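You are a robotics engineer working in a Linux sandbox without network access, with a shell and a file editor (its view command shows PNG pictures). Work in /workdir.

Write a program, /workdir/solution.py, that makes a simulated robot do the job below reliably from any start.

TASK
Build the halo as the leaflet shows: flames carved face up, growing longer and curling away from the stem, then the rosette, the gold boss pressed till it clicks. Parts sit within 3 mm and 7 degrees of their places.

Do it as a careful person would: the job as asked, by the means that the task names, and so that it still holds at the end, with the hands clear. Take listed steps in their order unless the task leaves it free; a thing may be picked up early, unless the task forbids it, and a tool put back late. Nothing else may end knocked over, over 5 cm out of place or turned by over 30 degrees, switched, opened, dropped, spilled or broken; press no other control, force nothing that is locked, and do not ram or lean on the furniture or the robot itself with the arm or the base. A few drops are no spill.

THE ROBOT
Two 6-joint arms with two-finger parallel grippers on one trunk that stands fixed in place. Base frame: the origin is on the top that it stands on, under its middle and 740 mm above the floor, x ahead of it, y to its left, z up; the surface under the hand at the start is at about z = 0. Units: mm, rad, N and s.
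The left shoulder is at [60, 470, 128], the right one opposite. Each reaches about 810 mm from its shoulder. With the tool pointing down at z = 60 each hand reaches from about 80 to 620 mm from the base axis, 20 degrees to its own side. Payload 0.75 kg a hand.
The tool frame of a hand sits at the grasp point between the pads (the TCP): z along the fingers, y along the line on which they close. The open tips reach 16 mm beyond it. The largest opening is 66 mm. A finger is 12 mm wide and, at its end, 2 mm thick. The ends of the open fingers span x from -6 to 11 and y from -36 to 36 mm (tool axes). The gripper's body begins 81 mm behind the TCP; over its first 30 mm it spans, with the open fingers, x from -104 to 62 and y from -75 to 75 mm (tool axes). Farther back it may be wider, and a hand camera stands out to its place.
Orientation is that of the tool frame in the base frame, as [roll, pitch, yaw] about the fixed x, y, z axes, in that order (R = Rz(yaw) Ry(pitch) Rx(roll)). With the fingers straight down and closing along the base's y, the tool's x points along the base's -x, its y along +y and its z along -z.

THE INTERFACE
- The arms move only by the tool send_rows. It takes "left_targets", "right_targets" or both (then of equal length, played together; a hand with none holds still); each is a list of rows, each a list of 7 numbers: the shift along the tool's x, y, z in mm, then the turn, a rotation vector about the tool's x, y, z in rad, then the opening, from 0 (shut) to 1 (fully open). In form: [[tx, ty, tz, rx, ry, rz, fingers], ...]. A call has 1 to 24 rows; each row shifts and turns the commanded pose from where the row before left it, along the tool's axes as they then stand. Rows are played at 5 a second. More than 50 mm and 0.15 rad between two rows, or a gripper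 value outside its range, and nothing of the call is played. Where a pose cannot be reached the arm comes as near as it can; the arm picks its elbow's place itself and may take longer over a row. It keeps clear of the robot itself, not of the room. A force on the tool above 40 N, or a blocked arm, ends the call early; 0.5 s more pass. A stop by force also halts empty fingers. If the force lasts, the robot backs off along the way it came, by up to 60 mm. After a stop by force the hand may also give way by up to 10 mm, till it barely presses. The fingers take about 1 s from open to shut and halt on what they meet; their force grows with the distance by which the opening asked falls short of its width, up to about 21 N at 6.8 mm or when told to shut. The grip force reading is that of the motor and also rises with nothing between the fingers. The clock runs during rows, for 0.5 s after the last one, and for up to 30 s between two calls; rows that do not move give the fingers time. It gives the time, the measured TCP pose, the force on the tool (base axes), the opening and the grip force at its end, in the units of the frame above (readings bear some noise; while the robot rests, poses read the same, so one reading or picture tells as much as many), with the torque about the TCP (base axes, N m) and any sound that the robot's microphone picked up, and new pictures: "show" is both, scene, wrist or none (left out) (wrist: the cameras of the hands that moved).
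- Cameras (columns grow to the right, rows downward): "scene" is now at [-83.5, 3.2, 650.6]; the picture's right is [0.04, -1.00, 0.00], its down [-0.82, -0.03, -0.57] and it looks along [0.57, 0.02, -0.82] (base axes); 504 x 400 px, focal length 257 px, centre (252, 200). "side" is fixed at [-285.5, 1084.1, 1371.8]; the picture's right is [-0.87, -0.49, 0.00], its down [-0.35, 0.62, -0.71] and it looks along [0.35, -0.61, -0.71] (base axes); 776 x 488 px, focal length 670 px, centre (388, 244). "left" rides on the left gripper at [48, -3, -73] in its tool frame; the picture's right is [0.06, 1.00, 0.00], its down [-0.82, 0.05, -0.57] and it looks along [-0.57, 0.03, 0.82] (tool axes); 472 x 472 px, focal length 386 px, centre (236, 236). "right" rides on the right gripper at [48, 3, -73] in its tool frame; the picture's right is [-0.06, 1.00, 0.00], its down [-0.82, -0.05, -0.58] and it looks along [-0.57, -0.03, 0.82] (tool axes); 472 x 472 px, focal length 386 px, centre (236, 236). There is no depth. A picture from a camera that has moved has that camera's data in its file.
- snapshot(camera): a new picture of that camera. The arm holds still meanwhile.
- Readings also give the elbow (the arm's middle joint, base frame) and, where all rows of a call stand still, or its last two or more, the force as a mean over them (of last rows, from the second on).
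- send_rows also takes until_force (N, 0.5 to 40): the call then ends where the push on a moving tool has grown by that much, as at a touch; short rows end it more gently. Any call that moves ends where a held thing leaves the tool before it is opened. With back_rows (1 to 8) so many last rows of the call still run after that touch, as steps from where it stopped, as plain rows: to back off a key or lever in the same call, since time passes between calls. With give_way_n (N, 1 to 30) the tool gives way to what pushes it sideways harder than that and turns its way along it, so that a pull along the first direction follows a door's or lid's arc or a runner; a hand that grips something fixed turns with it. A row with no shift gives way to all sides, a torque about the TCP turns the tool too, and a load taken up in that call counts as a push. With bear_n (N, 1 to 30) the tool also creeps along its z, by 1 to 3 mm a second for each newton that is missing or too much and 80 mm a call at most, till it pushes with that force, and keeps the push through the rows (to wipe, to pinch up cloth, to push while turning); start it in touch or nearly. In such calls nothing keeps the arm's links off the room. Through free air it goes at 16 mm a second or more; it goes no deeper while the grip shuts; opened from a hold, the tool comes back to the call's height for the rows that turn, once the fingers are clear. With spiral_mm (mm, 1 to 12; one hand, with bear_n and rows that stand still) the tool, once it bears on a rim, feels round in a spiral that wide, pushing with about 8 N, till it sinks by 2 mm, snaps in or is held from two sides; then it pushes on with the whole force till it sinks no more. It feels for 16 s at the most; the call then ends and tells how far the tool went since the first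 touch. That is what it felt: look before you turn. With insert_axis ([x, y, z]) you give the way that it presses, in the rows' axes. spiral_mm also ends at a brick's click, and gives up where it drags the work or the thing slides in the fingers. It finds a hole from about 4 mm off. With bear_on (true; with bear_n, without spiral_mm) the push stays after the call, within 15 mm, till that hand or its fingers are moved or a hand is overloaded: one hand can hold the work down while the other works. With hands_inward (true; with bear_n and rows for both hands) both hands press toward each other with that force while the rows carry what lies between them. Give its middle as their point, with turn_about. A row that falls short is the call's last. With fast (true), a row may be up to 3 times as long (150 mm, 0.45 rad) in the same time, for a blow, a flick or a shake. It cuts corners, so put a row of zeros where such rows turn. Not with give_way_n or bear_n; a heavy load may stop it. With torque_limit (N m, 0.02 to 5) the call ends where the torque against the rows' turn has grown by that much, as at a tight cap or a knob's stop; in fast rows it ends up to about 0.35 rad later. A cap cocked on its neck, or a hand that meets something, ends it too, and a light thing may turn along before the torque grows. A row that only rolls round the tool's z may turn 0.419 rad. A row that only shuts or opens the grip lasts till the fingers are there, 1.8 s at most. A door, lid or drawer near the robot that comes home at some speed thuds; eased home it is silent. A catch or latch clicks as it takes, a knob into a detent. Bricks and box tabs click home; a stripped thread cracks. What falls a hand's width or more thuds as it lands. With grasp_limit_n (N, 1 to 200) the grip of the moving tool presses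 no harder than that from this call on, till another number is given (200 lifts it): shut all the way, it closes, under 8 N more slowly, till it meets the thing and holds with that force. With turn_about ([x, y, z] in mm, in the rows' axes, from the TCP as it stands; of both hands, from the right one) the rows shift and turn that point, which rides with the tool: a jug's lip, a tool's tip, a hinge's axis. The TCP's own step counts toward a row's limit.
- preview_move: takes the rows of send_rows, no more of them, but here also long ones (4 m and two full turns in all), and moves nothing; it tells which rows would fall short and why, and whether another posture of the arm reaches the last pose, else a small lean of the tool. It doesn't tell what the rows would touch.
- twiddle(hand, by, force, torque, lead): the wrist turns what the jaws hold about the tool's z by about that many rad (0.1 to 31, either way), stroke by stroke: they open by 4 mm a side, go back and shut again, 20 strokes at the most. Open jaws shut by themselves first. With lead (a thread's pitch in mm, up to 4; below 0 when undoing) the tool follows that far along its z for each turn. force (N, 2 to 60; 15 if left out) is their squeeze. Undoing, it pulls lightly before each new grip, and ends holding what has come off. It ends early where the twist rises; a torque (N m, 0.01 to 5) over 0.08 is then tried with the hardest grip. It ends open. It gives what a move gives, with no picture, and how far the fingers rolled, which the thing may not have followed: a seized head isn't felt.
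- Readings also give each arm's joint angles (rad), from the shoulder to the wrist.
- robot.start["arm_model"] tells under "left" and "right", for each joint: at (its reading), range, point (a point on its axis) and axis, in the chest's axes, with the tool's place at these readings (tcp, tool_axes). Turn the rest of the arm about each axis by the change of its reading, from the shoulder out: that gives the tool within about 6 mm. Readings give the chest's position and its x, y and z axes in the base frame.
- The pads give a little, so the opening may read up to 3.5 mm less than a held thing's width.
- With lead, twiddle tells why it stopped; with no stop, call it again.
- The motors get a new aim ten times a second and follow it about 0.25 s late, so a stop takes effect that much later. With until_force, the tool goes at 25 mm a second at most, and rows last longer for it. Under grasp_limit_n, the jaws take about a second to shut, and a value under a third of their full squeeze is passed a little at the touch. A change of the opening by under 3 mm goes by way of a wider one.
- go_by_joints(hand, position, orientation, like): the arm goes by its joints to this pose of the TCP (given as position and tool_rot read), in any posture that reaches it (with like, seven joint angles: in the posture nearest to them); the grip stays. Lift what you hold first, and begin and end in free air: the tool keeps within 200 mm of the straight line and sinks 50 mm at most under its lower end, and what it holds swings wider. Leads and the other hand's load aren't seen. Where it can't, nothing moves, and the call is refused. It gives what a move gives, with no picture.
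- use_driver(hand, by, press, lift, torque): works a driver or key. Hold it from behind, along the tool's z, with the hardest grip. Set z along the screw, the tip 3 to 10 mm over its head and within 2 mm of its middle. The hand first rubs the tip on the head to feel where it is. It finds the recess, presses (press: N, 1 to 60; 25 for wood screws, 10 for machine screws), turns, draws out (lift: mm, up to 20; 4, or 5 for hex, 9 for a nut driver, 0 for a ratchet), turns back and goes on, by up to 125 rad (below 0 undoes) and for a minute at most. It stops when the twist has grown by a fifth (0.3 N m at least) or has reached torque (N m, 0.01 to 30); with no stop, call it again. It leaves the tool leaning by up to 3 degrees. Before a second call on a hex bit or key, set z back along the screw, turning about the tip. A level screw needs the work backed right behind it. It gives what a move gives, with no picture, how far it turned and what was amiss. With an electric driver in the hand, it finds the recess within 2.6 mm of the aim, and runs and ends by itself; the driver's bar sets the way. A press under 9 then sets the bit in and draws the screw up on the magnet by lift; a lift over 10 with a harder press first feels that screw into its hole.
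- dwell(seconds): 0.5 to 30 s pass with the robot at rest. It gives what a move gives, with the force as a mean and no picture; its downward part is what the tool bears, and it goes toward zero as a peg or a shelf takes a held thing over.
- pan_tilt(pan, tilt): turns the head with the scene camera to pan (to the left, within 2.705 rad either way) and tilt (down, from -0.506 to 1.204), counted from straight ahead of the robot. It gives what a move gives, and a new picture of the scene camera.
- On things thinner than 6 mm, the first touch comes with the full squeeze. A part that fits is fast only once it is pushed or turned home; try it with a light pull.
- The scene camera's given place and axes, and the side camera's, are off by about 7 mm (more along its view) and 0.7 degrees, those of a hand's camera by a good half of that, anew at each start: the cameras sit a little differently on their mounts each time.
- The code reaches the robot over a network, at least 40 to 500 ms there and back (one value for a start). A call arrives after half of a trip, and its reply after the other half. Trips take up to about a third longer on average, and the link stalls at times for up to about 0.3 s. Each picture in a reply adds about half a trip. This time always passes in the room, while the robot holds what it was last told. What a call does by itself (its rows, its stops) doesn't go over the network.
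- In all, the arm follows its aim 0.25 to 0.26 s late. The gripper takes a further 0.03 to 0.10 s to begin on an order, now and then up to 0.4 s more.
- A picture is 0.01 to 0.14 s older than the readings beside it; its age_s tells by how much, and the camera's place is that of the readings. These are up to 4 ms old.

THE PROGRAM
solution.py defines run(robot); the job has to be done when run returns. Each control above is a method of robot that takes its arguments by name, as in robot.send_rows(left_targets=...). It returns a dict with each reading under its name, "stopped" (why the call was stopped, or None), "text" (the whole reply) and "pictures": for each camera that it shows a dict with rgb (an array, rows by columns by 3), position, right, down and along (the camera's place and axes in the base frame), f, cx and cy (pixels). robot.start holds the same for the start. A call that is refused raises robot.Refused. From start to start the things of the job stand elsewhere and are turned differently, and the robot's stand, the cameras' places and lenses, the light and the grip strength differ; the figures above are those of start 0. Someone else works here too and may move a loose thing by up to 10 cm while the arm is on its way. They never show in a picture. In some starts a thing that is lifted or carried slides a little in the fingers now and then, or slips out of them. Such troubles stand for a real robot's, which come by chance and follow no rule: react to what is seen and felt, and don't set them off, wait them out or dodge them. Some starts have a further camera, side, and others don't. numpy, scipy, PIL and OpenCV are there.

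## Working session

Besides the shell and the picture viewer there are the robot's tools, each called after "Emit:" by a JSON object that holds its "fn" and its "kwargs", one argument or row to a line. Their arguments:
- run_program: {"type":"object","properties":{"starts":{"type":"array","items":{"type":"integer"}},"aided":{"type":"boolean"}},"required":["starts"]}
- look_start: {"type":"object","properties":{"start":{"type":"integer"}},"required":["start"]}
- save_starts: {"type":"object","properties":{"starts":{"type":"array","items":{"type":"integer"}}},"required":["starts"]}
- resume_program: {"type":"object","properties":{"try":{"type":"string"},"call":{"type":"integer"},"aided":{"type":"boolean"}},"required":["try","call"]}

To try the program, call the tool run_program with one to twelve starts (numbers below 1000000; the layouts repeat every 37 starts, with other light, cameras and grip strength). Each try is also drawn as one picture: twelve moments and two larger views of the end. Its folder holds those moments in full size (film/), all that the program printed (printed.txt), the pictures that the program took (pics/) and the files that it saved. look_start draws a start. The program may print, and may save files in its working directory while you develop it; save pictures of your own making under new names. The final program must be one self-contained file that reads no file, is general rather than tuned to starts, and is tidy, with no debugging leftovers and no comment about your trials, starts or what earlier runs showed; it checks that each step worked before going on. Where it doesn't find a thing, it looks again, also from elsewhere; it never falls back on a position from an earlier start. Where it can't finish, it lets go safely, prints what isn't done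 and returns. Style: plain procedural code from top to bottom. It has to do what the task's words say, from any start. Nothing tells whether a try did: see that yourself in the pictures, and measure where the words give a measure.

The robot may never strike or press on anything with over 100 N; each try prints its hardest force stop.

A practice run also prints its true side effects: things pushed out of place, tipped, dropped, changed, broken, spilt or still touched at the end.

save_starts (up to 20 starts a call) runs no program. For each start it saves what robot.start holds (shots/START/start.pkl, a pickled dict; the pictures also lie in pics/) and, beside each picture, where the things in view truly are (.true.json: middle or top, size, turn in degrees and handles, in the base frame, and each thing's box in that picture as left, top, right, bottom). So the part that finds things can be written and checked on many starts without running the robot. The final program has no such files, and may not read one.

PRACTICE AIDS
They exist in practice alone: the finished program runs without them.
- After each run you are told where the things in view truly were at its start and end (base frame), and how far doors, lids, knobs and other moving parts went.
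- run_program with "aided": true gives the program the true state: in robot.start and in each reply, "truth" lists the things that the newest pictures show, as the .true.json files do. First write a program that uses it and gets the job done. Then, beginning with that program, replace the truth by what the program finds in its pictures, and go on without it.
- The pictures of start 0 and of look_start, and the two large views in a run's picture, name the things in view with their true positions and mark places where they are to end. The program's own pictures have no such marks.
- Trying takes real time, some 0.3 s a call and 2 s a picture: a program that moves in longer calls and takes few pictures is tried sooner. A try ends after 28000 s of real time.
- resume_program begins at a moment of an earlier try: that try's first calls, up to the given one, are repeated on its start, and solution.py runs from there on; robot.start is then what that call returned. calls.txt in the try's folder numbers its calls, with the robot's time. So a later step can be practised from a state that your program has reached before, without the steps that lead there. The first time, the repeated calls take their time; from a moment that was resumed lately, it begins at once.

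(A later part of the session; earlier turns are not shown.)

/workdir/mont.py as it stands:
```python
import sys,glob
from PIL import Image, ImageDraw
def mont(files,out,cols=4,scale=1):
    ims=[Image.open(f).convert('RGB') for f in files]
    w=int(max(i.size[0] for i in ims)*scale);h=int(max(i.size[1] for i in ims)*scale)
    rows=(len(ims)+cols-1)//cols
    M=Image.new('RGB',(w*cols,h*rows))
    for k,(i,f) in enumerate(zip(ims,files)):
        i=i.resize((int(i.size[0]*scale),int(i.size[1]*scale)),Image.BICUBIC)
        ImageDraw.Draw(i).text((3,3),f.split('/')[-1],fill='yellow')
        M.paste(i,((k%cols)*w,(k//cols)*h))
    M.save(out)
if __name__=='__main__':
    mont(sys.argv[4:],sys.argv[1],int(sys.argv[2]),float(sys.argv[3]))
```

```bash
cd /workdir; awk -v a=122 -v b=215 '/^[0-9]+ /{n=$1} n>=a&&n<=b' runs/035_start23/log.txt | grep -v miss | cut -c1-190
```

```text
122 r t417 [181.9  35.   93. ] F [-2.8, -9.7, -2.8] op 66.0 P   
   disc 361 0.67 [-0.1 0.1 0.1 | -0.1 0.0 0.0]
   cal 0.44 [-1.   0.2 -0.2  2.2  1.9 -1.7 -2.6  2.1 -0.3  0.3 -0.3 -0.3  1.3  0.2 -0.1 -2.7  1.7  3.7 -4.9  4.1 -1.3  0.1  0.1  0.4] [197.5  -2.3 126. ]
123 r t424 [ 315.  -451.6  212.9] F [7.5, 1.1, 3.5] op 66.0    
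124 l t425 [313.4 450.5 212.3] F [1.3, -0.8, -0.4] op 65.9    
125 l t430 [143.9  11.   85.8] F [-0.6, 10.5, -1.5] op 65.9 P   
   disc 356 0.67 [1.2 -2.0 0.1 | 0.0 0.2 0.0]
   cal 0.57 [-0.8  0.4 -0.6  2.1  1.9 -1.4 -2.5  2.4 -0.6  0.3 -0.3 -0.2  1.1  0.4 -0.4 -2.7  1.8  3.7 -4.8  4.2 -1.4  0.1  0.1  0.4] [199.2  -1.7 125.9]
126 l t438 [192.8 -27.2 105.1] F [-4.1, 10.0, -0.5] op 65.9 P   
   disc 362 0.64 [0.1 -1.0 0.2 | 0.0 0.1 -0.1]
127 l t444 [213.9   9.7  86.1] F [-3.8, 13.6, -2.3] op 65.9    
128 l t447 [217.2  13.4  84.4] F [-1.6, 6.5, -0.4] op 65.9 P   
   disc 315 0.7 [0.1 -0.7 -0.1 | -0.2 0.0 0.0]
   cal 0.59 [-0.8  0.4 -0.6  2.1  1.9 -1.3 -2.5  2.5 -0.6  0.3 -0.3 -0.2  1.1  0.4 -0.4 -2.8  1.8  3.7 -4.8  4.2 -1.5  0.1  0.1  0.4] [199.5  -1.6 125.9]
129 l t455 [246.3 -38.4  94.9] F [-4.5, 13.8, -2.4] op 65.9 P   
   disc 376 0.74 [0.6 -1.0 -0.4 | -0.2 0.2 -0.0]
   cal 0.66 [-0.8  0.4 -0.6  2.   1.9 -1.3 -2.4  2.5 -0.9  0.3 -0.3 -0.2  1.1  0.5 -0.6 -2.8  1.9  3.7 -4.7  4.3 -1.5  0.1  0.1  0.4] [199.7  -1.2 125.9]
130 l t464 [366.5 349.2 181.7] F [8.7, -3.6, 1.2] op 65.9    
131 l t466 [316.9 448.7 212.3] F [7.3, -0.5, 2.2] op 65.9    
132 head
## 132 drift [0.0 0.0 0.0 | 0.0 0.0 0.0]
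## 132 saved disc set
133 head
   head sees halo [-0.4 2.9 0.0 | 0.0 0.0 2.9]
   head cal 10 [-0.1 0.5 0.0 | 0.0 0.0 0.0] 0.27 0.27 wall -579.0 729.0 [726, 729, 516, 516, 516, 516, 513, 513, 513, 513, 513, 723, 723, 723]
## 133 pick crown flame right [16.0 0.0 18.5 | 0.0 0.0 0.0]
134 r t470 [ 314.3 -452.7  213.6] F [-3.4, -0.7, -2.8] op 66.0    
135 r t474 [ 340.1 -237.7   31.5] F [1.1, 1.4, 3.9] op 57.0 P   
   sight crown flame 250 0.99 [0.8 -1.3 -0.9 | -0.1 0.2 0.1]
   faces crown flame 0.079
136 r t477 [ 341.5 -238.7    0.7] F [1.9, 1.5, 4.6] op 57.0    
137 r t479 [ 340.4 -237.7   -0.3] F [-1.6, -0.9, 4.8] op 38.7    
138 r t481 [ 340.6 -240.4   33.7] F [-0.4, 0.6, -6.8] op 38.7 P   
   hold 193 0.99 [0.9 0.8 0.3 | 0.1 0.1 -0.3] vs grasp [1.6 -0.7 2.3 | -0.0 0.3 -0.7]
## 138 insert crown flame right
139 r t487 [153.9  61.7  62. ] F [-3.7, -17.6, -3.2] op 38.7 P   
   hold 158 0.88 [0.7 0.0 -0.8 | -0.0 -0.4 -0.0] vs grasp [2.2 -0.7 1.5 | -0.0 -0.1 -0.7]
   halo 65 0.68 [0.1 1.5 -0.0 | 0.0 0.0 0.0] [198.4 -2.0 -0.0 | 0.0 0.0 125.9]
140 r t489 [153.4  58.1  24.6] F [0.5, -0.2, 2.9] op 38.7    
141 r t493 [153.2  59.1  23. ] F [-1.4, -7.7, 0.1] op 38.7    
   off 0 L [0.4 0.1 21.9 | -0.0 -0.1 -0.0] out 0.2 bias [ 0.1 -0.1 -1.5] grasp [2.2 -0.7 1.5 | -0.0 -0.1 -0.7]
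142 r t498 [154.2  60.1  18.4] F [0.2, 3.6, 1.1] op 38.7 P   
   tipping 133 0.99 vs grasp [2.2 -0.6 1.7 | 0.1 0.5 -0.8]
   halo 87 0.82 [0.2 0.0 0.0 | 0.0 0.0 0.0] [198.3 -1.9 0.0 | -0.0 0.0 125.9]
   off 1 P [-0.3 0.4 17.6 | -0.5 0.3 -0.4] out -0.5 bias [ 0.2  0.1 -3.3] grasp [2.2 -0.6 1.7 | 0.1 0.5 -0.8]
143 r t504 [151.4  59.5  15.6] F [0.1, 5.0, 1.1] op 38.7 P   
   tipping 126 0.97 vs grasp [2.1 -0.7 2.0 | 0.2 1.4 -0.7]
   halo 79 0.77 [-0.2 0.1 -0.3 | 0.0 0.1 0.0] [198.3 -2.1 -0.3 | -0.1 0.1 125.9]
   off 2 P [0.6 3.0 14.9 | 0.0 0.7 0.2] out -2.0 bias [ 0.2  0.1 -3.3] grasp [2.1 -0.7 2.0 | 0.2 1.4 -0.7]
144 r t508 [152.   61.3  15.5] F [-0.2, 1.7, -0.2] op 38.7 P   
   tipping 136 0.83 vs grasp [2.1 -0.7 2.3 | 0.1 2.3 -0.6]
   halo 78 0.67 [0.3 -0.3 0.2 | 0.0 -0.0 0.0] [198.4 -1.7 -0.1 | 0.0 0.0 125.9]
   off 3 L [1.9 1.4 15.0 | -0.1 0.6 0.3] out 0.1 bias [ 1.  -0.2 -3.3] grasp [2.1 -0.7 2.3 | 0.1 2.3 -0.6]
145 r t512 [152.2  61.   15.4] F [1.0, 9.0, 1.0] op 38.7 P   
   tipping 132 0.92 vs grasp [2.1 -0.8 2.5 | 0.0 2.8 -0.5]
   halo 83 0.72 [-0.1 0.2 -0.0 | 0.0 0.0 0.0] [198.3 -1.9 -0.1 | 0.0 0.0 125.9]
   off 4 L [1.4 1.3 14.9 | -0.0 0.4 0.4] out -0.2 bias [ 1.6 -0.3 -3.3] grasp [2.1 -0.8 2.5 | 0.0 2.8 -0.5]
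146 r t516 [152.8  60.6  15.4] F [0.4, 7.4, 3.9] op 38.3 P   
   tipping 130 0.99 vs grasp [2.0 -0.8 2.9 | 0.1 3.8 -0.3]
   halo 96 0.81 [0.0 0.2 0.3 | -0.0 0.0 -0.0] [198.1 -2.0 0.1 | -0.1 0.0 125.9]
   off 5 P [0.7 1.3 15.0 | -0.1 0.5 0.4] out -0.5 bias [ 2.1 -0.2 -3.3] grasp [2.0 -0.8 2.9 | 0.1 3.8 -0.3]
147 r t520 [152.9  60.3  15. ] F [0.6, 7.7, 5.1] op 38.3 P   
   tipping 123 0.98 vs grasp [1.9 -0.9 3.2 | 0.2 4.7 -0.1]
   halo 100 0.83 [-0.1 -0.3 -0.3 | 0.0 0.0 0.0] [198.5 -1.9 -0.1 | -0.0 0.0 125.9]
   off 6 P [0.2 1.4 14.9 | -0.1 0.5 0.3] out -0.9 bias [ 2.6 -0.  -3.3] grasp [1.9 -0.9 3.2 | 0.2 4.7 -0.1]
148 r t524 [153.  61.  15.] F [1.7, 11.7, 7.6] op 38.3 P   
   tipping 128 0.98 vs grasp [1.9 -0.9 3.5 | 0.2 5.7 -0.0]
   halo 100 0.85 [0.1 0.1 0.1 | 0.0 -0.0 0.0] [198.4 -2.0 0.0 | 0.0 -0.0 125.9]
   off 7 P [0.7 0.7 15.0 | -0.2 0.5 0.4] out -0.1 bias [ 2.9 -0.1 -3.3] grasp [1.9 -0.9 3.5 | 0.2 5.7 -0.0]
149 r t528 [153.1  61.   14.9] F [0.6, 9.8, 4.1] op 38.3 P   
   tipping 122 0.97 vs grasp [1.9 -1.0 3.9 | 0.1 6.7 0.2]
   halo 86 0.8 [0.1 0.0 -0.2 | 0.0 0.0 -0.0] [198.3 -1.9 -0.2 | -0.0 0.0 125.9]
   off 8 P [0.6 0.5 15.0 | -0.2 0.3 0.5] out -0.1 bias [ 3.2 -0.1 -3.3] grasp [1.9 -1.0 3.9 | 0.1 6.7 0.2]
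150 r t531 [153.5  57.2  29. ] F [0.7, 2.7, -4.9] op 38.3 P   
   halo 101 0.77 [-0.1 -0.1 0.1 | -0.0 -0.0 -0.0] [198.4 -2.0 -0.0 | 0.0 -0.0 125.9]
## 150 insert crown flame right
151 r t534 [151.7  60.1  60.7] F [-3.0, -16.0, -2.0] op 38.3 P   
   hold 159 0.91 [-0.9 -0.1 0.7 | 0.0 0.1 0.1] vs grasp [1.1 -1.0 4.6 | 0.2 6.8 0.3]
   halo 67 0.7 [-0.2 0.0 -0.1 | 0.0 0.0 0.0] [198.5 -2.2 -0.1 | -0.0 0.0 125.9]
152 r t537 [151.6  58.9  21.3] F [3.7, 17.2, -2.2] op 38.3    
153 r t540 [151.9  59.7  19.2] F [2.0, 8.5, 1.3] op 38.3    
   off 0 L [0.5 0.5 20.1 | -0.2 -0.0 0.1] out -0.1 bias [ 0.3 -0.1 -0.5] grasp [1.1 -1.0 4.6 | 0.2 6.8 0.3]
154 r t546 [152.3  59.7  15.8] F [-0.6, -0.5, 0.8] op 38.3 P   
   tipping 113 0.9 vs grasp [1.1 -1.0 4.7 | 0.2 7.1 0.2]
   halo 84 0.77 [0.2 0.4 -0.1 | -0.0 0.0 0.5] [198.1 -2.2 -0.2 | -0.0 -0.0 126.4]
   off 1 P [-0.7 1.2 16.7 | -0.3 0.2 -0.5] out -1.4 bias [ 0.3 -0.1 -0.5] grasp [1.1 -1.0 4.7 | 0.2 7.1 0.2]
155 r t550 [152.   59.4  14.8] F [3.2, 12.7, 3.7] op 38.3 P   
   tipping 112 0.92 vs grasp [1.1 -1.0 5.1 | 0.1 8.0 0.3]
   halo 81 0.78 [-0.1 0.0 0.0 | -0.0 -0.0 -0.0] [198.2 -2.3 -0.2 | -0.0 -0.0 126.4]
   off 2 P [-0.7 1.2 16.0 | -0.5 0.8 0.0] out -1.4 bias [ 0.6  0.4 -0.5] grasp [1.1 -1.0 5.1 | 0.1 8.0 0.3]
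156 r t554 [151.7  60.7  14.6] F [2.0, 4.1, 1.3] op 38.3 P   
   tipping 111 0.87 vs grasp [1.0 -1.1 5.4 | 0.1 9.0 0.4]
   halo 80 0.81 [-0.2 0.2 0.1 | 0.0 -0.0 -0.0] [198.1 -2.6 -0.1 | 0.0 0.0 126.4]
   off 3 P [0.3 0.8 16.0 | -0.4 0.8 0.0] out -0.4 bias [ 0.8  0.5 -0.5] grasp [1.0 -1.1 5.4 | 0.1 9.0 0.4]
157 r t558 [151.3  61.1  14.5] F [3.4, 14.7, 3.6] op 38.3 P   
   tipping 113 0.77 vs grasp [1.0 -1.2 5.7 | 0.1 10.0 0.7]
   halo 77 0.78 [0.4 -0.2 -0.1 | 0.0 0.0 0.0] [198.0 -2.2 -0.2 | -0.0 0.0 126.4]
   off 4 P [0.8 0.7 15.8 | -0.5 0.5 0.3] out -0.1 bias [ 1.2  0.4 -0.5] grasp [1.0 -1.2 5.7 | 0.1 10.0 0.7]
158 r t562 [151.2  60.8  14.4] F [1.2, 7.8, 2.4] op 38.3 P   
   tipping 108 0.85 vs grasp [1.0 -1.2 5.9 | 0.1 10.6 0.8]
   halo 68 0.71 [0.0 0.0 0.0 | -0.0 0.0 -0.0] [197.9 -2.2 -0.1 | -0.0 0.0 126.4]
   off 5 P [0.5 1.0 15.7 | -0.3 0.4 0.0] out -0.5 bias [ 1.6  0.4 -0.5] grasp [1.0 -1.2 5.9 | 0.1 10.6 0.8]
159 r t566 [151.5  61.5  14.3] F [3.4, 12.6, 5.7] op 38.3 P   
   tipping 108 0.86 vs grasp [1.0 -1.3 6.2 | 0.1 11.3 0.9]
   halo 68 0.71 [-0.3 -0.0 0.2 | 0.0 0.0 0.0] [198.1 -2.4 0.0 | -0.0 0.0 126.4]
   off 6 P [0.8 0.6 15.8 | -0.3 0.4 0.1] out 0.0 bias [ 1.9  0.3 -0.5] grasp [1.0 -1.3 6.2 | 0.1 11.3 0.9]
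160 r t569 [150.7  56.9  28.4] F [-0.4, 1.8, -6.3] op 38.3 P   
   halo 76 0.64 [-0.1 -0.0 0.2 | 0.0 0.0 0.1] [198.2 -2.4 0.2 | 0.0 0.0 126.5]
## 160 insert crown flame right
161 r t572 [150.7  58.4  60.5] F [-3.5, -17.0, -2.4] op 38.3 P   
   hold 150 0.87 [0.1 -0.0 -0.1 | 0.1 -0.1 0.1] vs grasp [1.0 -1.3 6.1 | 0.2 11.3 1.0]
## 161 put crown flame right [332.3 -246.4 0.0 | 0.0 0.0 39.7]
162 r t577 [ 342.9 -238.7   61.4] F [6.2, 6.2, -2.5] op 38.2 P   
   hold 195 0.95 [0.0 0.0 0.0 | 0.1 0.1 0.0] vs grasp [1.0 -1.3 6.1 | 0.3 11.3 1.0]
163 r t580 [ 340.6 -239.     2.5] F [1.0, -0.3, 5.6] op 38.2    
164 r t582 [ 340.5 -239.     1.3] F [2.3, 2.1, 3.3] op 48.0    
165 r t585 [ 339.  -239.8   46.2] F [0.0, -0.3, -6.2] op 48.0    
166 r t588 [ 314.9 -449.9  213.3] F [1.7, 0.7, -4.7] op 48.0    
167 head
   head sees halo [0.5 3.5 -0.2 | 0.0 0.0 -2.9]
168 r t590 [ 315.5 -450.   213.7] F [2.1, 0.5, -3.1] op 48.0    
169 r t594 [ 335.4 -245.6   94.9] F [-7.9, -7.0, -2.0] op 65.8 P   
   like crown flame 0.97 0.91 244 [ 333.  -247.9   -1.5]
   faces crown flame 0.092
   like crown flame face down 0.97 0.91 252 [ 332.9 -248.2   -3. ]
   faces crown flame face down 0.092
   like left long flame 0.79 0.23 62 [ 337.8 -250.1    7. ]
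   like right long flame 0.79 0.21 51 [ 333.4 -241.6    5.5]
   found crown flame [333.0 -247.9 -1.5 | -1.6 -0.5 40.7] [ 351.8 -231.4    5.4] ([363.0, -225.0, 8.0], 41.0, 'tilt', 0, [0.0, 16.0])
   head cal 10 [0.1 0.3 -0.2 | 0.0 0.0 -0.0] 0.29 0.28 wall -579.0 729.0 [726, 729, 516, 516, 516, 515, 513, 513, 513, 513, 513, 723, 723, 723]
## 169 pick crown flame right [16.0 0.0 18.5 | 0.0 0.0 0.0]
170 r t598 [ 342.5 -240.    31.3] F [0.8, 0.5, 4.4] op 56.8 P   
   sight crown flame 248 1.0 [0.7 0.8 -0.8 | -0.1 0.2 -0.1]
   faces crown flame 0.08
171 r t601 [ 342.9 -239.1    1.5] F [1.5, 1.0, 3.8] op 56.8    
172 r t603 [ 343.4 -238.7    1.4] F [1.0, 1.6, 6.1] op 38.5    
173 r t605 [ 341.8 -240.3   35.3] F [-0.3, -1.0, -7.2] op 38.5 P   
   hold 203 1.0 [0.5 -1.5 0.3 | 0.2 0.3 0.4] vs grasp [-0.1 -1.0 0.7 | 0.2 0.5 0.5]
## 173 insert crown flame right
174 r t610 [151.6  58.5  61.3] F [-3.0, -8.9, -2.0] op 38.5 P   
   hold 167 0.91 [0.6 0.0 -0.8 | -0.0 -0.2 -0.0] vs grasp [0.5 -1.0 -0.1 | 0.2 0.3 0.5]
   halo 69 0.73 [-0.3 0.3 -0.1 | 0.0 0.0 -0.0] [198.1 -2.9 0.1 | -0.0 0.0 126.5]
175 r t613 [151.6  59.2  27.2] F [0.6, 2.2, 2.3] op 38.5    
176 r t616 [151.5  59.8  23.6] F [-0.9, -8.5, -1.8] op 38.5    
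   off 0 L [0.7 -0.7 20.7 | -0.2 -0.1 0.0] out 1.0 bias [-0.1 -0.5 -0.9] grasp [0.5 -1.0 -0.1 | 0.2 0.3 0.5]
177 r t622 [150.5  58.8  17.9] F [-0.8, -3.0, -0.6] op 38.5 P   
   tipping 137 0.99 vs grasp [0.5 -0.9 0.1 | 0.2 0.9 0.4]
   halo 75 0.75 [0.2 0.2 -0.1 | 0.0 0.0 0.0] [197.9 -2.8 0.0 | -0.0 0.0 126.5]
   off 1 P [-0.2 2.8 15.4 | 0.1 0.2 -0.2] out -2.4 bias [-0.1 -0.5 -0.9] grasp [0.5 -0.9 0.1 | 0.2 0.9 0.4]
178 r t626 [148.7  58.8  18. ] F [-0.6, -3.8, -1.9] op 38.5 P   
   tipping 136 0.95 vs grasp [0.5 -0.9 0.1 | 0.2 0.8 0.4]
   halo 73 0.76 [-0.1 -0.3 0.2 | -0.0 -0.0 -0.0] [198.1 -2.7 0.2 | 0.0 -0.0 126.5]
   off 2 L [0.6 4.1 15.4 | 0.4 -0.1 0.1] out -2.9 bias [ 1.2  0.2 -0.9] grasp [0.5 -0.9 0.1 | 0.2 0.8 0.4]
179 r t630 [151.4  59.3  19.5] F [-2.3, -9.4, -1.5] op 38.5 P   
   tipping 138 0.99 vs grasp [0.5 -0.9 0.1 | 0.3 0.8 0.4]
   halo 76 0.78 [-0.1 0.1 -0.3 | 0.1 0.0 0.0] [198.1 -2.8 -0.1 | -0.0 0.1 126.5]
   off 3 L [-0.5 1.4 16.8 | 0.1 0.0 -0.1] out -1.4 bias [ 1.5  0.6 -0.9] grasp [0.5 -0.9 0.1 | 0.3 0.8 0.4]
180 r t634 [151.6  60.3  17.7] F [-0.1, 4.4, 0.8] op 38.5 P   
   tipping 140 1.0 vs grasp [0.5 -0.9 0.1 | 0.2 0.8 0.4]
   halo 70 0.74 [0.2 0.3 0.1 | 0.0 -0.0 -0.1] [197.8 -2.8 0.0 | 0.0 0.0 126.5]
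   off 4 P [0.0 0.8 15.1 | -0.2 -0.2 0.0] out -0.6 bias [ 1.8  0.8 -0.9] grasp [0.5 -0.9 0.1 | 0.2 0.8 0.4]
181 r t638 [152.5  59.7  17.6] F [1.1, 3.8, 3.1] op 38.5 P   
   tipping 130 0.99 vs grasp [0.5 -0.9 0.1 | 0.2 0.8 0.5]
   halo 82 0.8 [-0.0 -0.3 -0.1 | 0.0 0.0 0.0] [198.0 -2.6 -0.0 | -0.0 0.0 126.5]
   off 5 P [-1.2 0.5 14.9 | -0.0 -0.2 -0.2] out -1.2 bias [ 1.6  1.2 -0.9] grasp [0.5 -0.9 0.1 | 0.2 0.8 0.5]
182 r t642 [152.4  60.9  18.3] F [-0.9, -2.7, 1.6] op 38.5 P   
   tipping 138 0.99 vs grasp [0.5 -0.9 0.1 | 0.2 0.9 0.5]
   halo 75 0.77 [-0.0 0.2 -0.2 | 0.0 0.1 0.0] [197.9 -2.7 -0.2 | -0.0 0.1 126.5]
   off 6 P [0.3 -0.0 15.4 | -0.1 -0.3 -0.3] out 0.2 bias [ 1.7  1.1 -0.9] grasp [0.5 -0.9 0.1 | 0.2 0.9 0.5]
183 r t646 [152.7  61.4  17.8] F [1.3, 5.9, 3.3] op 38.5 P   
   tipping 137 0.99 vs grasp [0.5 -0.9 0.1 | 0.3 1.0 0.5]
   halo 74 0.79 [-0.2 -0.3 0.1 | 0.0 -0.0 -0.0] [198.2 -2.7 -0.1 | 0.0 0.0 126.5]
   off 7 P [0.3 -0.8 15.0 | -0.1 -0.4 0.0] out 0.9 bias [ 1.5  0.9 -0.9] grasp [0.5 -0.9 0.1 | 0.3 1.0 0.5]
184 r t651 [153.3  60.7  17.3] F [-1.3, -4.9, -0.2] op 38.5 P   
   tipping 136 0.99 vs grasp [0.4 -1.0 0.4 | 0.2 1.6 0.6]
   halo 78 0.78 [0.3 0.2 0.2 | 0.0 0.0 -0.0] [197.9 -2.6 0.0 | 0.0 0.0 126.5]
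   off 8 P [-0.7 -0.6 14.9 | -0.2 0.5 -0.1] out 0.1 bias [ 1.2  0.9 -0.9] grasp [0.4 -1.0 0.4 | 0.2 1.6 0.6]
185 r t654 [152.6  58.6  31.3] F [0.2, 0.6, -7.1] op 38.5 P   
   halo 88 0.75 [-0.1 0.2 -0.1 | -0.0 0.0 0.0] [197.8 -2.7 -0.0 | -0.0 0.0 126.5]
## 185 insert crown flame right
186 r t656 [151.1  60.1  62.1] F [-3.5, -16.9, -2.4] op 38.5 P   
   hold 170 0.92 [0.1 -0.0 -0.2 | 0.1 -0.3 0.1] vs grasp [0.5 -1.0 0.1 | 0.4 1.3 0.7]
   halo 56 0.67 [-0.1 -0.1 -0.1 | 0.0 0.0 -0.0] [198.0 -2.7 -0.1 | -0.0 0.0 126.5]
187 r t658 [149.5  59.5  26. ] F [1.3, 4.2, 4.0] op 38.5    
188 r t662 [150.4  60.7  23.4] F [1.2, 8.4, 1.9] op 38.5    
   off 0 L [2.0 -0.3 20.8 | -0.2 -0.4 -0.3] out 1.4 bias [ 0.5 -0.9 -0.9] grasp [0.5 -1.0 0.1 | 0.4 1.3 0.7]
189 r t666 [150.2  59.9  23.2] F [-0.5, 1.9, 0.7] op 38.5    
   off 1 L [1.4 0.2 20.7 | -0.0 -0.2 0.2] out 0.6 bias [ 1.  -1.4 -1.7] grasp [0.5 -1.0 0.1 | 0.4 1.3 0.7]
190 r t670 [150.7  59.5  21.8] F [1.9, 4.8, 0.4] op 38.5    
   off 2 L [0.8 0.2 19.2 | -0.2 -0.1 -0.1] out 0.3 bias [ 1.3 -1.6 -1.9] grasp [0.5 -1.0 0.1 | 0.4 1.3 0.7]
191 r t675 [151.3  58.6  17.5] F [0.4, -1.5, -0.2] op 38.5 P   
   tipping 132 1.0 vs grasp [0.5 -1.0 0.3 | 0.4 1.6 0.7]
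   halo 81 0.77 [0.1 -0.1 0.0 | 0.0 0.0 0.0] [198.0 -2.6 -0.1 | -0.0 0.0 126.5]
   off 3 P [-1.1 2.3 14.8 | -0.0 0.2 -0.2] out -2.5 bias [ 1.3 -1.6 -1.9] grasp [0.5 -1.0 0.3 | 0.4 1.6 0.7]
192 r t679 [150.9  57.8  18.3] F [-0.6, 1.4, -0.2] op 38.5 P   
   tipping 130 0.98 vs grasp [0.5 -1.0 0.3 | 0.4 1.6 0.7]
   halo 81 0.77 [-0.0 -0.1 0.1 | 0.0 0.0 -0.0] [198.1 -2.6 0.0 | -0.0 0.0 126.5]
   off 4 L [-1.5 2.9 15.8 | 0.3 0.2 -0.0] out -3.2 bias [ 1.8 -0.6 -1.9] grasp [0.5 -1.0 0.3 | 0.4 1.6 0.7]
193 r t683 [151.2  59.4  20.7] F [-1.3, -5.9, -0.2] op 38.4 P   
   tipping 137 0.99 vs grasp [0.5 -1.0 0.3 | 0.4 1.6 0.7]
   halo 74 0.74 [-0.0 -0.2 -0.0 | 0.0 0.0 -0.0] [198.3 -2.5 0.0 | -0.0 0.0 126.5]
   off 5 L [-0.5 1.6 18.1 | 0.2 0.0 -0.0] out -1.6 bias [ 2.3  0.1 -2.5] grasp [0.5 -1.0 0.3 | 0.4 1.6 0.7]
194 r t687 [151.7  61.3  22.1] F [1.5, 2.1, 0.1] op 38.4    
   off 6 L [1.7 -1.4 19.4 | -0.1 -0.2 -0.1] out 2.1 bias [ 2.2 -1.  -2.7] grasp [0.5 -1.0 0.3 | 0.4 1.6 0.7]
195 r t691 [152.1  60.4  20.4] F [0.1, 1.4, 0.2] op 38.4    
   off 7 L [0.7 -1.1 17.8 | -0.1 -0.0 -0.2] out 1.3 bias [ 2.  -1.6 -2.1] grasp [0.5 -1.0 0.3 | 0.4 1.6 0.7]
196 r t696 [151.7  59.1  17.3] F [1.8, 8.8, 3.9] op 38.3 P   
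   tipping 128 0.96 vs grasp [0.4 -1.8 0.7 | 0.2 2.8 3.2]
   halo 78 0.76 [0.3 0.4 -0.2 | 0.0 0.0 0.0] [197.8 -2.5 -0.1 | -0.0 0.0 126.5]
   off 8 P [-1.1 0.6 15.2 | -0.2 1.2 2.3] out -1.1 bias [ 2.  -1.6 -2.1] grasp [0.4 -1.8 0.7 | 0.2 2.8 3.2]
197 r t700 [152.1  59.5  17. ] F [2.4, 12.2, 3.3] op 38.3 P   
   tipping 128 0.97 vs grasp [0.4 -2.0 1.1 | 0.1 4.1 3.5]
   halo 89 0.81 [0.1 -0.2 0.1 | -0.0 -0.0 0.0] [197.9 -2.4 -0.0 | 0.0 -0.0 126.5]
   off 9 P [-1.1 0.6 15.1 | -0.2 0.9 0.2] out -1.1 bias [ 1.9 -1.2 -2.1] grasp [0.4 -2.0 1.1 | 0.1 4.1 3.5]
198 r t704 [152.   60.1  16.9] F [1.0, 7.5, 2.8] op 38.3 P   
   tipping 122 0.94 vs grasp [0.3 -2.0 1.5 | -0.2 5.3 3.5]
   halo 91 0.82 [-0.2 -0.1 -0.1 | -0.0 0.0 -0.0] [198.1 -2.5 -0.1 | -0.0 -0.0 126.5]
   off 10 P [-0.7 0.5 15.0 | -0.4 0.9 -0.2] out -0.8 bias [ 1.9 -0.9 -2.1] grasp [0.3 -2.0 1.5 | -0.2 5.3 3.5]
199 r t708 [152.   60.7  16.6] F [0.7, 5.3, 2.2] op 38.3 P   
   tipping 127 0.95 vs grasp [0.2 -2.0 1.8 | -0.3 6.0 3.5]
   halo 89 0.82 [0.0 -0.2 0.0 | 0.0 -0.0 0.0] [198.2 -2.3 -0.0 | 0.0 -0.0 126.5]
   off 11 P [-0.3 0.1 15.0 | -0.5 0.7 0.1] out -0.3 bias [ 1.9 -0.8 -2.1] grasp [0.2 -2.0 1.8 | -0.3 6.0 3.5]
200 r t712 [152.1  61.1  16.5] F [1.2, 7.7, 3.7] op 38.3 P   
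   tipping 132 0.98 vs grasp [0.2 -2.0 2.0 | -0.2 6.8 3.6]
   halo 87 0.84 [0.2 0.4 0.0 | 0.0 -0.0 -0.0] [197.8 -2.4 -0.0 | 0.1 0.0 126.5]
   off 12 P [-0.0 -0.2 15.0 | -0.2 0.7 0.0] out 0.1 bias [ 1.8 -0.8 -2.1] grasp [0.2 -2.0 2.0 | -0.2 6.8 3.6]
201 r t715 [151.2  57.9  30.3] F [0.0, 0.3, -6.7] op 38.3 P   
   halo 95 0.78 [-0.4 -0.0 -0.0 | 0.0 -0.0 0.0] [198.1 -2.7 -0.1 | 0.0 0.0 126.5]
## 201 insert crown flame right
202 r t718 [150.8  59.6  60.7] F [-2.4, -16.1, -2.6] op 38.3 P   
   hold 150 0.85 [-0.3 -0.1 -0.2 | 0.4 -0.6 0.2] vs grasp [-0.1 -2.1 1.9 | 0.2 6.3 3.7]
   halo 63 0.7 [-0.1 0.1 0.0 | 0.0 -0.0 0.0] [198.1 -2.8 -0.1 | 0.0 0.0 126.5]
203 r t721 [149.1  60.4  24.4] F [3.1, 17.2, -2.0] op 38.3    
204 r t724 [148.9  60.6  21.2] F [1.1, 9.6, 1.7] op 38.3    
   off 0 L [2.3 0.6 19.2 | -0.2 -0.4 -0.3] out 0.9 bias [ 0.9 -0.7 -0.1] grasp [-0.1 -2.1 1.9 | 0.2 6.3 3.7]
205 r t728 [149.6  59.2  21.2] F [0.2, 0.6, 0.2] op 38.3    
   off 1 L [0.7 0.8 19.3 | -0.1 -0.0 -0.1] out -0.2 bias [ 1.5 -0.8 -0.3] grasp [-0.1 -2.1 1.9 | 0.2 6.3 3.7]
206 r t733 [150.6  60.4  19.1] F [-0.1, 1.3, 0.4] op 38.3 P   
   tipping 136 0.96 vs grasp [-0.1 -2.1 2.0 | 0.1 6.5 3.7]
   halo 87 0.87 [0.2 0.0 0.0 | -0.0 0.0 -0.0] [197.9 -2.6 -0.0 | -0.0 -0.0 126.5]
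   off 2 P [0.2 1.4 17.2 | -0.2 -0.1 -0.2] out -1.0 bias [ 2.1 -0.4 -1.8] grasp [-0.1 -2.1 2.0 | 0.1 6.5 3.7]
207 r t737 [150.2  59.1  20.9] F [-1.7, -8.9, -0.9] op 38.3    
   off 3 L [0.0 0.5 19.0 | 0.1 0.0 -0.1] out -0.3 bias [ 2.3 -0.3 -1.8] grasp [-0.1 -2.1 2.0 | 0.1 6.5 3.7]
208 r t743 [150.9  60.4  17.2] F [-0.1, 5.5, 0.4] op 38.3 P   
   tipping 128 0.96 vs grasp [-0.1 -2.1 2.0 | 0.1 6.6 3.7]
   halo 86 0.84 [0.0 -0.1 -0.2 | 0.0 -0.0 0.0] [198.0 -2.5 -0.2 | 0.0 0.0 126.5]
   off 4 P [-0.1 1.1 15.3 | -0.1 -0.2 -0.0] out -0.9 bias [ 2.3 -0.3 -1.8] grasp [-0.1 -2.1 2.0 | 0.1 6.6 3.7]
209 r t747 [151.3  61.1  16.8] F [0.1, -1.9, 1.8] op 38.3 P   
   tipping 133 0.97 vs grasp [-0.1 -2.1 2.2 | 0.1 7.0 3.8]
   halo 87 0.87 [0.1 -0.1 0.1 | 0.0 -0.1 0.0] [198.0 -2.4 -0.1 | 0.1 -0.0 126.5]
   off 5 P [0.4 0.5 14.9 | -0.3 0.0 -0.2] out -0.2 bias [ 2.5 -0.3 -1.8] grasp [-0.1 -2.1 2.2 | 0.1 7.0 3.8]
210 r t751 [151.3  61.3  16.6] F [1.2, 7.3, 2.6] op 38.3 P   
   tipping 129 0.95 vs grasp [-0.2 -2.1 2.4 | 0.1 7.6 3.8]
   halo 82 0.85 [-0.1 -0.0 -0.0 | 0.0 -0.0 -0.0] [198.1 -2.5 -0.1 | 0.1 -0.0 126.5]
   off 6 P [0.5 0.4 14.9 | -0.1 0.3 0.1] out -0.0 bias [ 2.7 -0.4 -1.8] grasp [-0.2 -2.1 2.4 | 0.1 7.6 3.8]
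211 r t755 [151.2  62.3  16.4] F [3.3, 12.7, 6.5] op 38.3 P   
   tipping 132 0.96 vs grasp [-0.2 -2.1 2.6 | 0.3 8.3 3.8]
   halo 74 0.84 [0.2 0.2 -0.0 | -0.0 -0.0 -0.0] [197.9 -2.4 -0.2 | 0.0 -0.0 126.5]
   off 7 P [1.0 -0.3 14.8 | -0.0 0.2 0.0] out 0.8 bias [ 2.8 -0.7 -1.8] grasp [-0.2 -2.1 2.6 | 0.3 8.3 3.8]
212 r t759 [151.2  62.2  16.4] F [-0.1, 0.8, 1.7] op 38.3 P   
   tipping 132 0.96 vs grasp [-0.2 -2.2 2.9 | 0.3 9.0 3.9]
   halo 73 0.84 [-0.0 0.0 -0.1 | 0.0 -0.0 0.0] [197.9 -2.5 -0.2 | 0.0 0.0 126.5]
   off 8 P [0.9 -0.3 14.8 | -0.2 0.1 -0.1] out 0.8 bias [ 2.9 -1.  -1.8] grasp [-0.2 -2.2 2.9 | 0.3 9.0 3.9]
213 r t762 [150.3  59.5  28.5] F [-0.5, 0.3, -6.2] op 38.3 P   
   halo 80 0.72 [-0.1 -0.1 0.3 | -0.0 -0.0 0.0] [198.0 -2.5 0.0 | 0.0 -0.0 126.5]
## 213 put crown flame right [333.1 -246.8 0.0 | 0.0 0.0 40.6]
214 r t767 [ 338.4 -239.    59.6] F [9.1, 6.1, -1.9] op 38.3 P   
   hold 205 0.94 [-0.9 0.1 0.8 | 0.1 0.3 -0.0] vs grasp [-0.9 -2.1 3.8 | 0.4 9.3 3.9]
215 r t770 [ 340.8 -237.3    2. ] F [-0.4, 0.3, 5.7] op 38.3    
```

```bash
cd /workdir; ls runs/035_start23 | head -20; ls runs/035_start23 | grep -c jpg; ls runs/035_start23/v1[0-5]*; grep -h "   disc " runs/035_start23/log.txt | head -30; echo; grep -h "   disc " runs/035_start22/log.txt | head -30
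```

```text
calls.txt
film
film.png
log.txt
pics
printed.txt
solution.py
state132.pkl
v006.jpg
v007.jpg
v008.jpg
v010.jpg
v011.jpg
v014.jpg
v015.jpg
v016.jpg
v018.jpg
v019.jpg
v025.jpg
v026.jpg
463
runs/035_start23/v102.jpg
runs/035_start23/v105.jpg
runs/035_start23/v109.jpg
runs/035_start23/v118.jpg
runs/035_start23/v119.jpg
runs/035_start23/v121.jpg
runs/035_start23/v122.jpg
runs/035_start23/v125.jpg
runs/035_start23/v126.jpg
runs/035_start23/v128.jpg
runs/035_start23/v129.jpg
runs/035_start23/v135.jpg
runs/035_start23/v138.jpg
runs/035_start23/v139.jpg
runs/035_start23/v142.jpg
runs/035_start23/v143.jpg
runs/035_start23/v144.jpg
runs/035_start23/v145.jpg
runs/035_start23/v146.jpg
runs/035_start23/v147.jpg
runs/035_start23/v148.jpg
runs/035_start23/v149.jpg
runs/035_start23/v150.jpg
runs/035_start23/v151.jpg
runs/035_start23/v154.jpg
runs/035_start23/v155.jpg
runs/035_start23/v156.jpg
runs/035_start23/v157.jpg
runs/035_start23/v158.jpg
runs/035_start23/v159.jpg
   disc 422 0.82 [19.4 18.4 0.1 | 0.3 -3.6 4.6]
   disc 403 0.92 [-6.3 -2.3 -0.2 | -0.7 -0.0 -0.1]
   disc 472 0.91 [-4.5 -5.5 0.2 | 0.4 0.8 -0.3]
   disc 447 0.93 [0.3 -0.2 0.3 | 0.2 0.1 0.1]
   disc 493 0.93 [-0.1 -0.0 0.1 | -0.0 0.1 -0.0]
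   disc 557 0.89 [-0.4 4.9 2.3 | 0.7 2.6 -0.1]
   disc 441 0.94 [2.4 2.7 -0.7 | 0.3 -0.2 0.1]
   disc 462 0.94 [0.5 0.6 -0.2 | 0.5 -0.4 -0.3]
   disc 452 0.93 [-0.2 0.4 0.2 | -0.1 0.1 0.0]
   disc 480 0.91 [0.5 0.1 -0.1 | 0.2 0.1 0.0]
   disc 362 0.66 [-6.6 -2.8 -0.1 | 0.1 -0.1 8.6]
   disc 384 0.6 [-0.6 2.6 -0.3 | 0.5 0.4 0.0]
   disc 330 0.56 [0.7 0.3 -0.8 | -1.8 0.7 0.1]
   disc 328 0.76 [-0.1 2.2 0.3 | -0.0 -0.1 -0.1]
   disc 340 0.76 [0.1 0.0 0.4 | -0.0 -0.1 0.0]
   disc 380 0.8 [0.0 0.0 0.4 | -0.1 -0.1 0.0]
   disc 356 0.82 [-0.1 0.3 0.1 | 0.1 0.0 0.0]
   disc 361 0.67 [-0.1 0.1 0.1 | -0.1 0.0 0.0]
   disc 356 0.67 [1.2 -2.0 0.1 | 0.0 0.2 0.0]
   disc 362 0.64 [0.1 -1.0 0.2 | 0.0 0.1 -0.1]
   disc 315 0.7 [0.1 -0.7 -0.1 | -0.2 0.0 0.0]
   disc 376 0.74 [0.6 -1.0 -0.4 | -0.2 0.2 -0.0]

   disc 519 0.85 [-14.6 -5.9 7.6 | -3.0 2.2 2.7]
   disc 507 0.9 [3.3 0.3 -1.1 | 0.3 -0.5 0.2]
   disc 506 0.91 [1.1 -4.4 0.4 | 0.4 -1.1 0.0]
   disc 451 0.96 [0.1 0.3 -0.1 | -0.2 0.0 0.0]
   disc 446 0.91 [-0.2 -0.2 -0.1 | 0.0 -0.2 -0.1]
   disc 504 0.89 [-0.9 -4.0 7.1 | -0.5 -1.3 3.5]
   disc 487 0.97 [2.8 -1.0 0.4 | 0.6 -0.3 -0.4]
   disc 553 0.93 [-3.9 1.4 -0.2 | -0.0 0.3 0.2]
   disc 429 0.94 [0.0 -0.2 0.1 | -0.1 -0.0 -0.0]
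   disc 430 0.89 [0.0 0.2 0.0 | -0.0 -0.0 -0.0]
   disc 508 0.77 [-0.4 -0.5 -0.4 | 0.5 0.0 0.7]
   disc 414 0.89 [0.1 -0.1 -0.0 | -0.0 -0.1 0.0]
   disc 502 0.9 [-0.1 0.3 0.2 | -0.1 -0.1 -0.0]
   disc 412 0.93 [-0.1 -0.0 -0.1 | 0.1 0.1 0.0]
   disc 438 0.92 [-0.1 -0.0 -0.0 | -0.1 -0.0 -0.0]
   disc 483 0.98 [0.2 0.6 -0.4 | -0.0 0.0 -0.0]
   disc 492 0.88 [0.1 0.0 0.1 | 0.1 -0.0 -0.1]
   disc 441 0.93 [-0.0 0.5 -0.2 | -0.0 -0.2 0.1]
   disc 468 0.87 [0.2 0.3 0.0 | 0.1 -0.2 -0.0]
```

```bash
cd /workdir; r=runs/035_start23; python3 mont.py v/m.png 3 1 $r/v083.jpg $r/v086.jpg $r/v105.jpg $r/v119.jpg $r/v126.jpg $r/v142.jpg
```

```text
Traceback (most recent call last):
  File "/workdir/mont.py", line 14, in <module>
    mont(sys.argv[4:],sys.argv[1],int(sys.argv[2]),float(sys.argv[3]))
    ~~~~^^^^^^^^^^^^^^^^^^^^^^^^^^^^^^^^^^^^^^^^^^^^^^^^^^^^^^^^^^^^^^
  File "/workdir/mont.py", line 4, in mont
    ims=[Image.open(f).convert('RGB') for f in files]
         ~~~~~~~~~~^^^
FileNotFoundError: [Errno 2] No such file or directory: 'runs/035_start23/v086.jpg'
```

View /workdir/v/m.png

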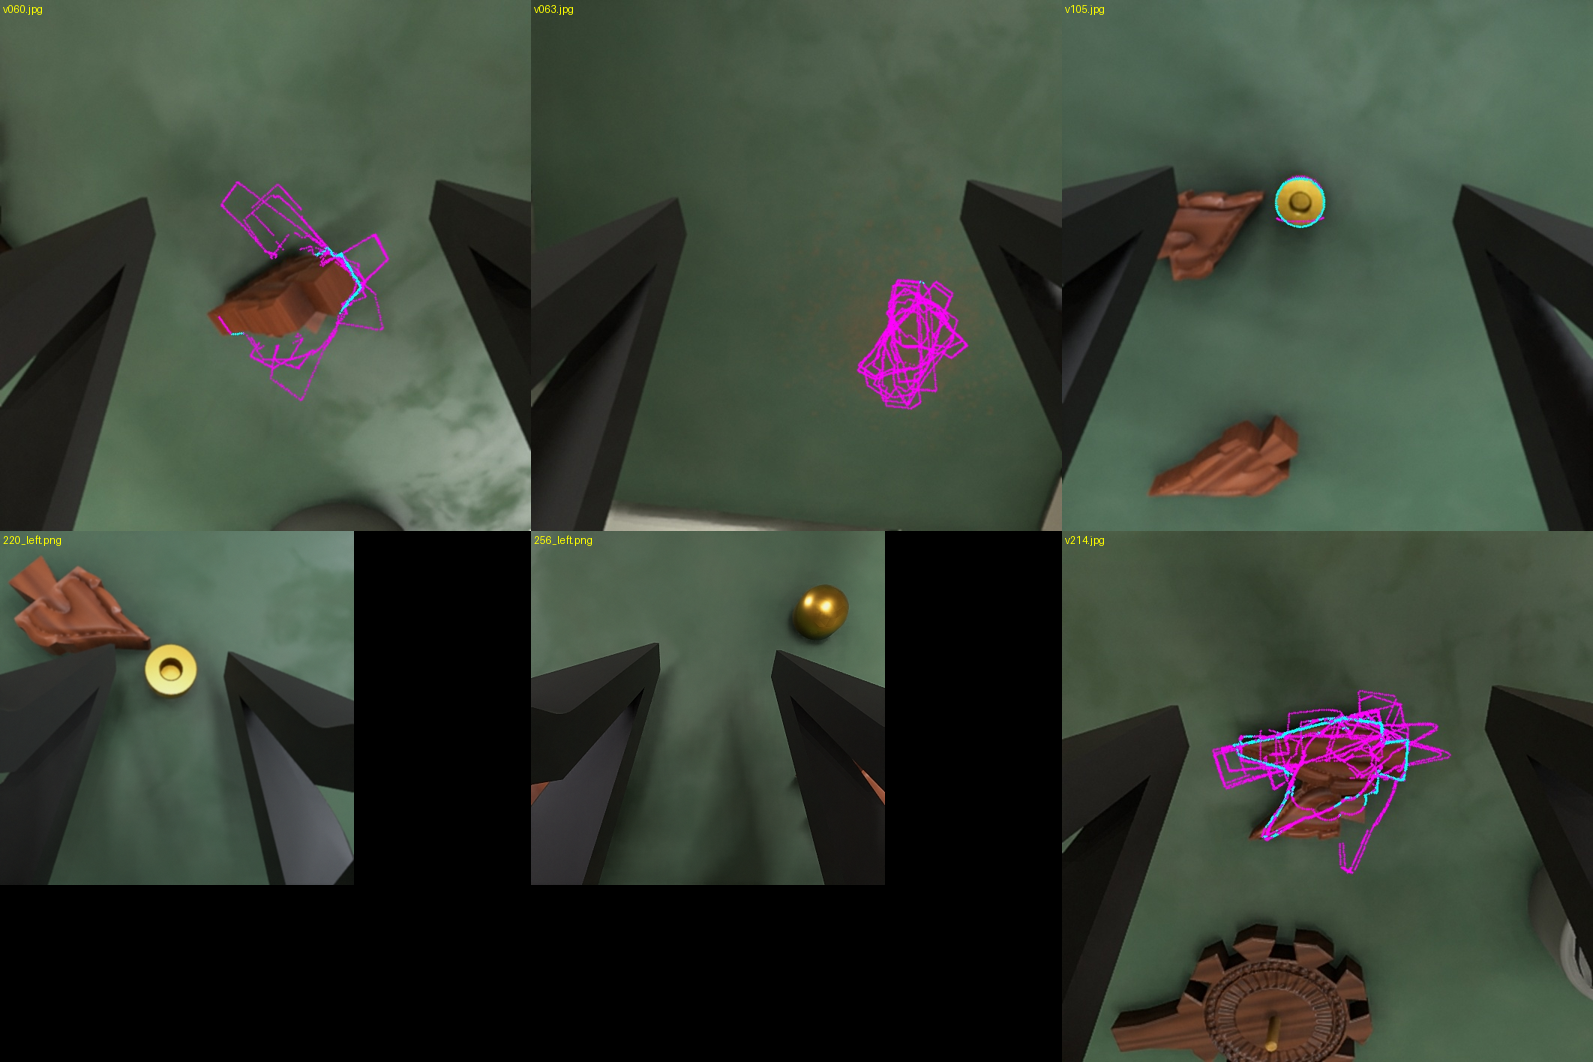

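```bash
cd /workdir; r=runs/035_start23; ls $r/v0[7-9]*; python3 mont.py v/m.png 3 1 $r/v083.jpg $r/v089.jpg $r/v105.jpg $r/v119.jpg $r/v126.jpg $r/v142.jpg; awk -v a=78 -v b=110 '/^[0-9]+ /{n=$1} n>=a&&n<=b' $r/log.txt | grep -v miss | grep -vE "^[0-9]+ " | cut -c1-170
```

```text
runs/035_start23/v075.jpg
runs/035_start23/v078.jpg
runs/035_start23/v083.jpg
runs/035_start23/v090.jpg
runs/035_start23/v093.jpg
runs/035_start23/v095.jpg
   hold 54 1.0 [0.3 -0.7 0.1 | -0.1 -0.3 -0.0] vs grasp [0.4 -2.3 1.9 | -0.1 -0.2 -0.3]
## 78 put disc right [200.0 0.0 0.0 | 0.0 0.0 126.0]
   head sees halo [286.4 -7.0 -99.0 | 0.0 0.0 -75.0]
## 81 halo moved [286.4 -7.0 -99.0 | 0.0 0.0 -75.0]
   disc 362 0.66 [-6.6 -2.8 -0.1 | 0.1 -0.1 8.6]
   head cal 9 [-0.7 0.2 -0.1 | 0.0 0.0 0.0] 0.25 0.25 wall -579.0 726.0 [726, 726, 516, 513, 513, 513, 513, 513, 513, 513, 513, 723, 723, 723]
## 89 pick disc left [3.5 0.0 36.0 | 0.0 0.0 0.0]
   sight disc 155 0.78 [-0.0 -0.9 0.0 | -0.0 0.1 -0.0]
   hold 63 0.85 [-0.3 -0.2 0.1 | -0.1 0.3 0.1] vs grasp [-0.0 -0.4 1.3 | -0.1 0.3 0.3]
## 93 put disc left [200.0 0.0 0.0 | 0.0 0.0 126.0]
   hold 50 0.82 [-0.0 -0.0 0.0 | 0.1 -0.0 0.0] vs grasp [-0.1 -0.5 1.3 | -0.0 0.3 0.3]
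   disc 384 0.6 [-0.6 2.6 -0.3 | 0.5 0.4 0.0]
   disc 330 0.56 [0.7 0.3 -0.8 | -1.8 0.7 0.1]
   disc 328 0.76 [-0.1 2.2 0.3 | -0.0 -0.1 -0.1]Traceback (most recent call last):
  File "/workdir/mont.py", line 14, in <module>
    mont(sys.argv[4:],sys.argv[1],int(sys.argv[2]),float(sys.argv[3]))
    ~~~~^^^^^^^^^^^^^^^^^^^^^^^^^^^^^^^^^^^^^^^^^^^^^^^^^^^^^^^^^^^^^^
  File "/workdir/mont.py", line 4, in mont
    ims=[Image.open(f).convert('RGB') for f in files]
         ~~~~~~~~~~^^^
    fp = builtins.open(filename, "rb")
FileNotFoundError: [Errno 2] No such file or directory: 'runs/035_start23/v089.jpg'
```

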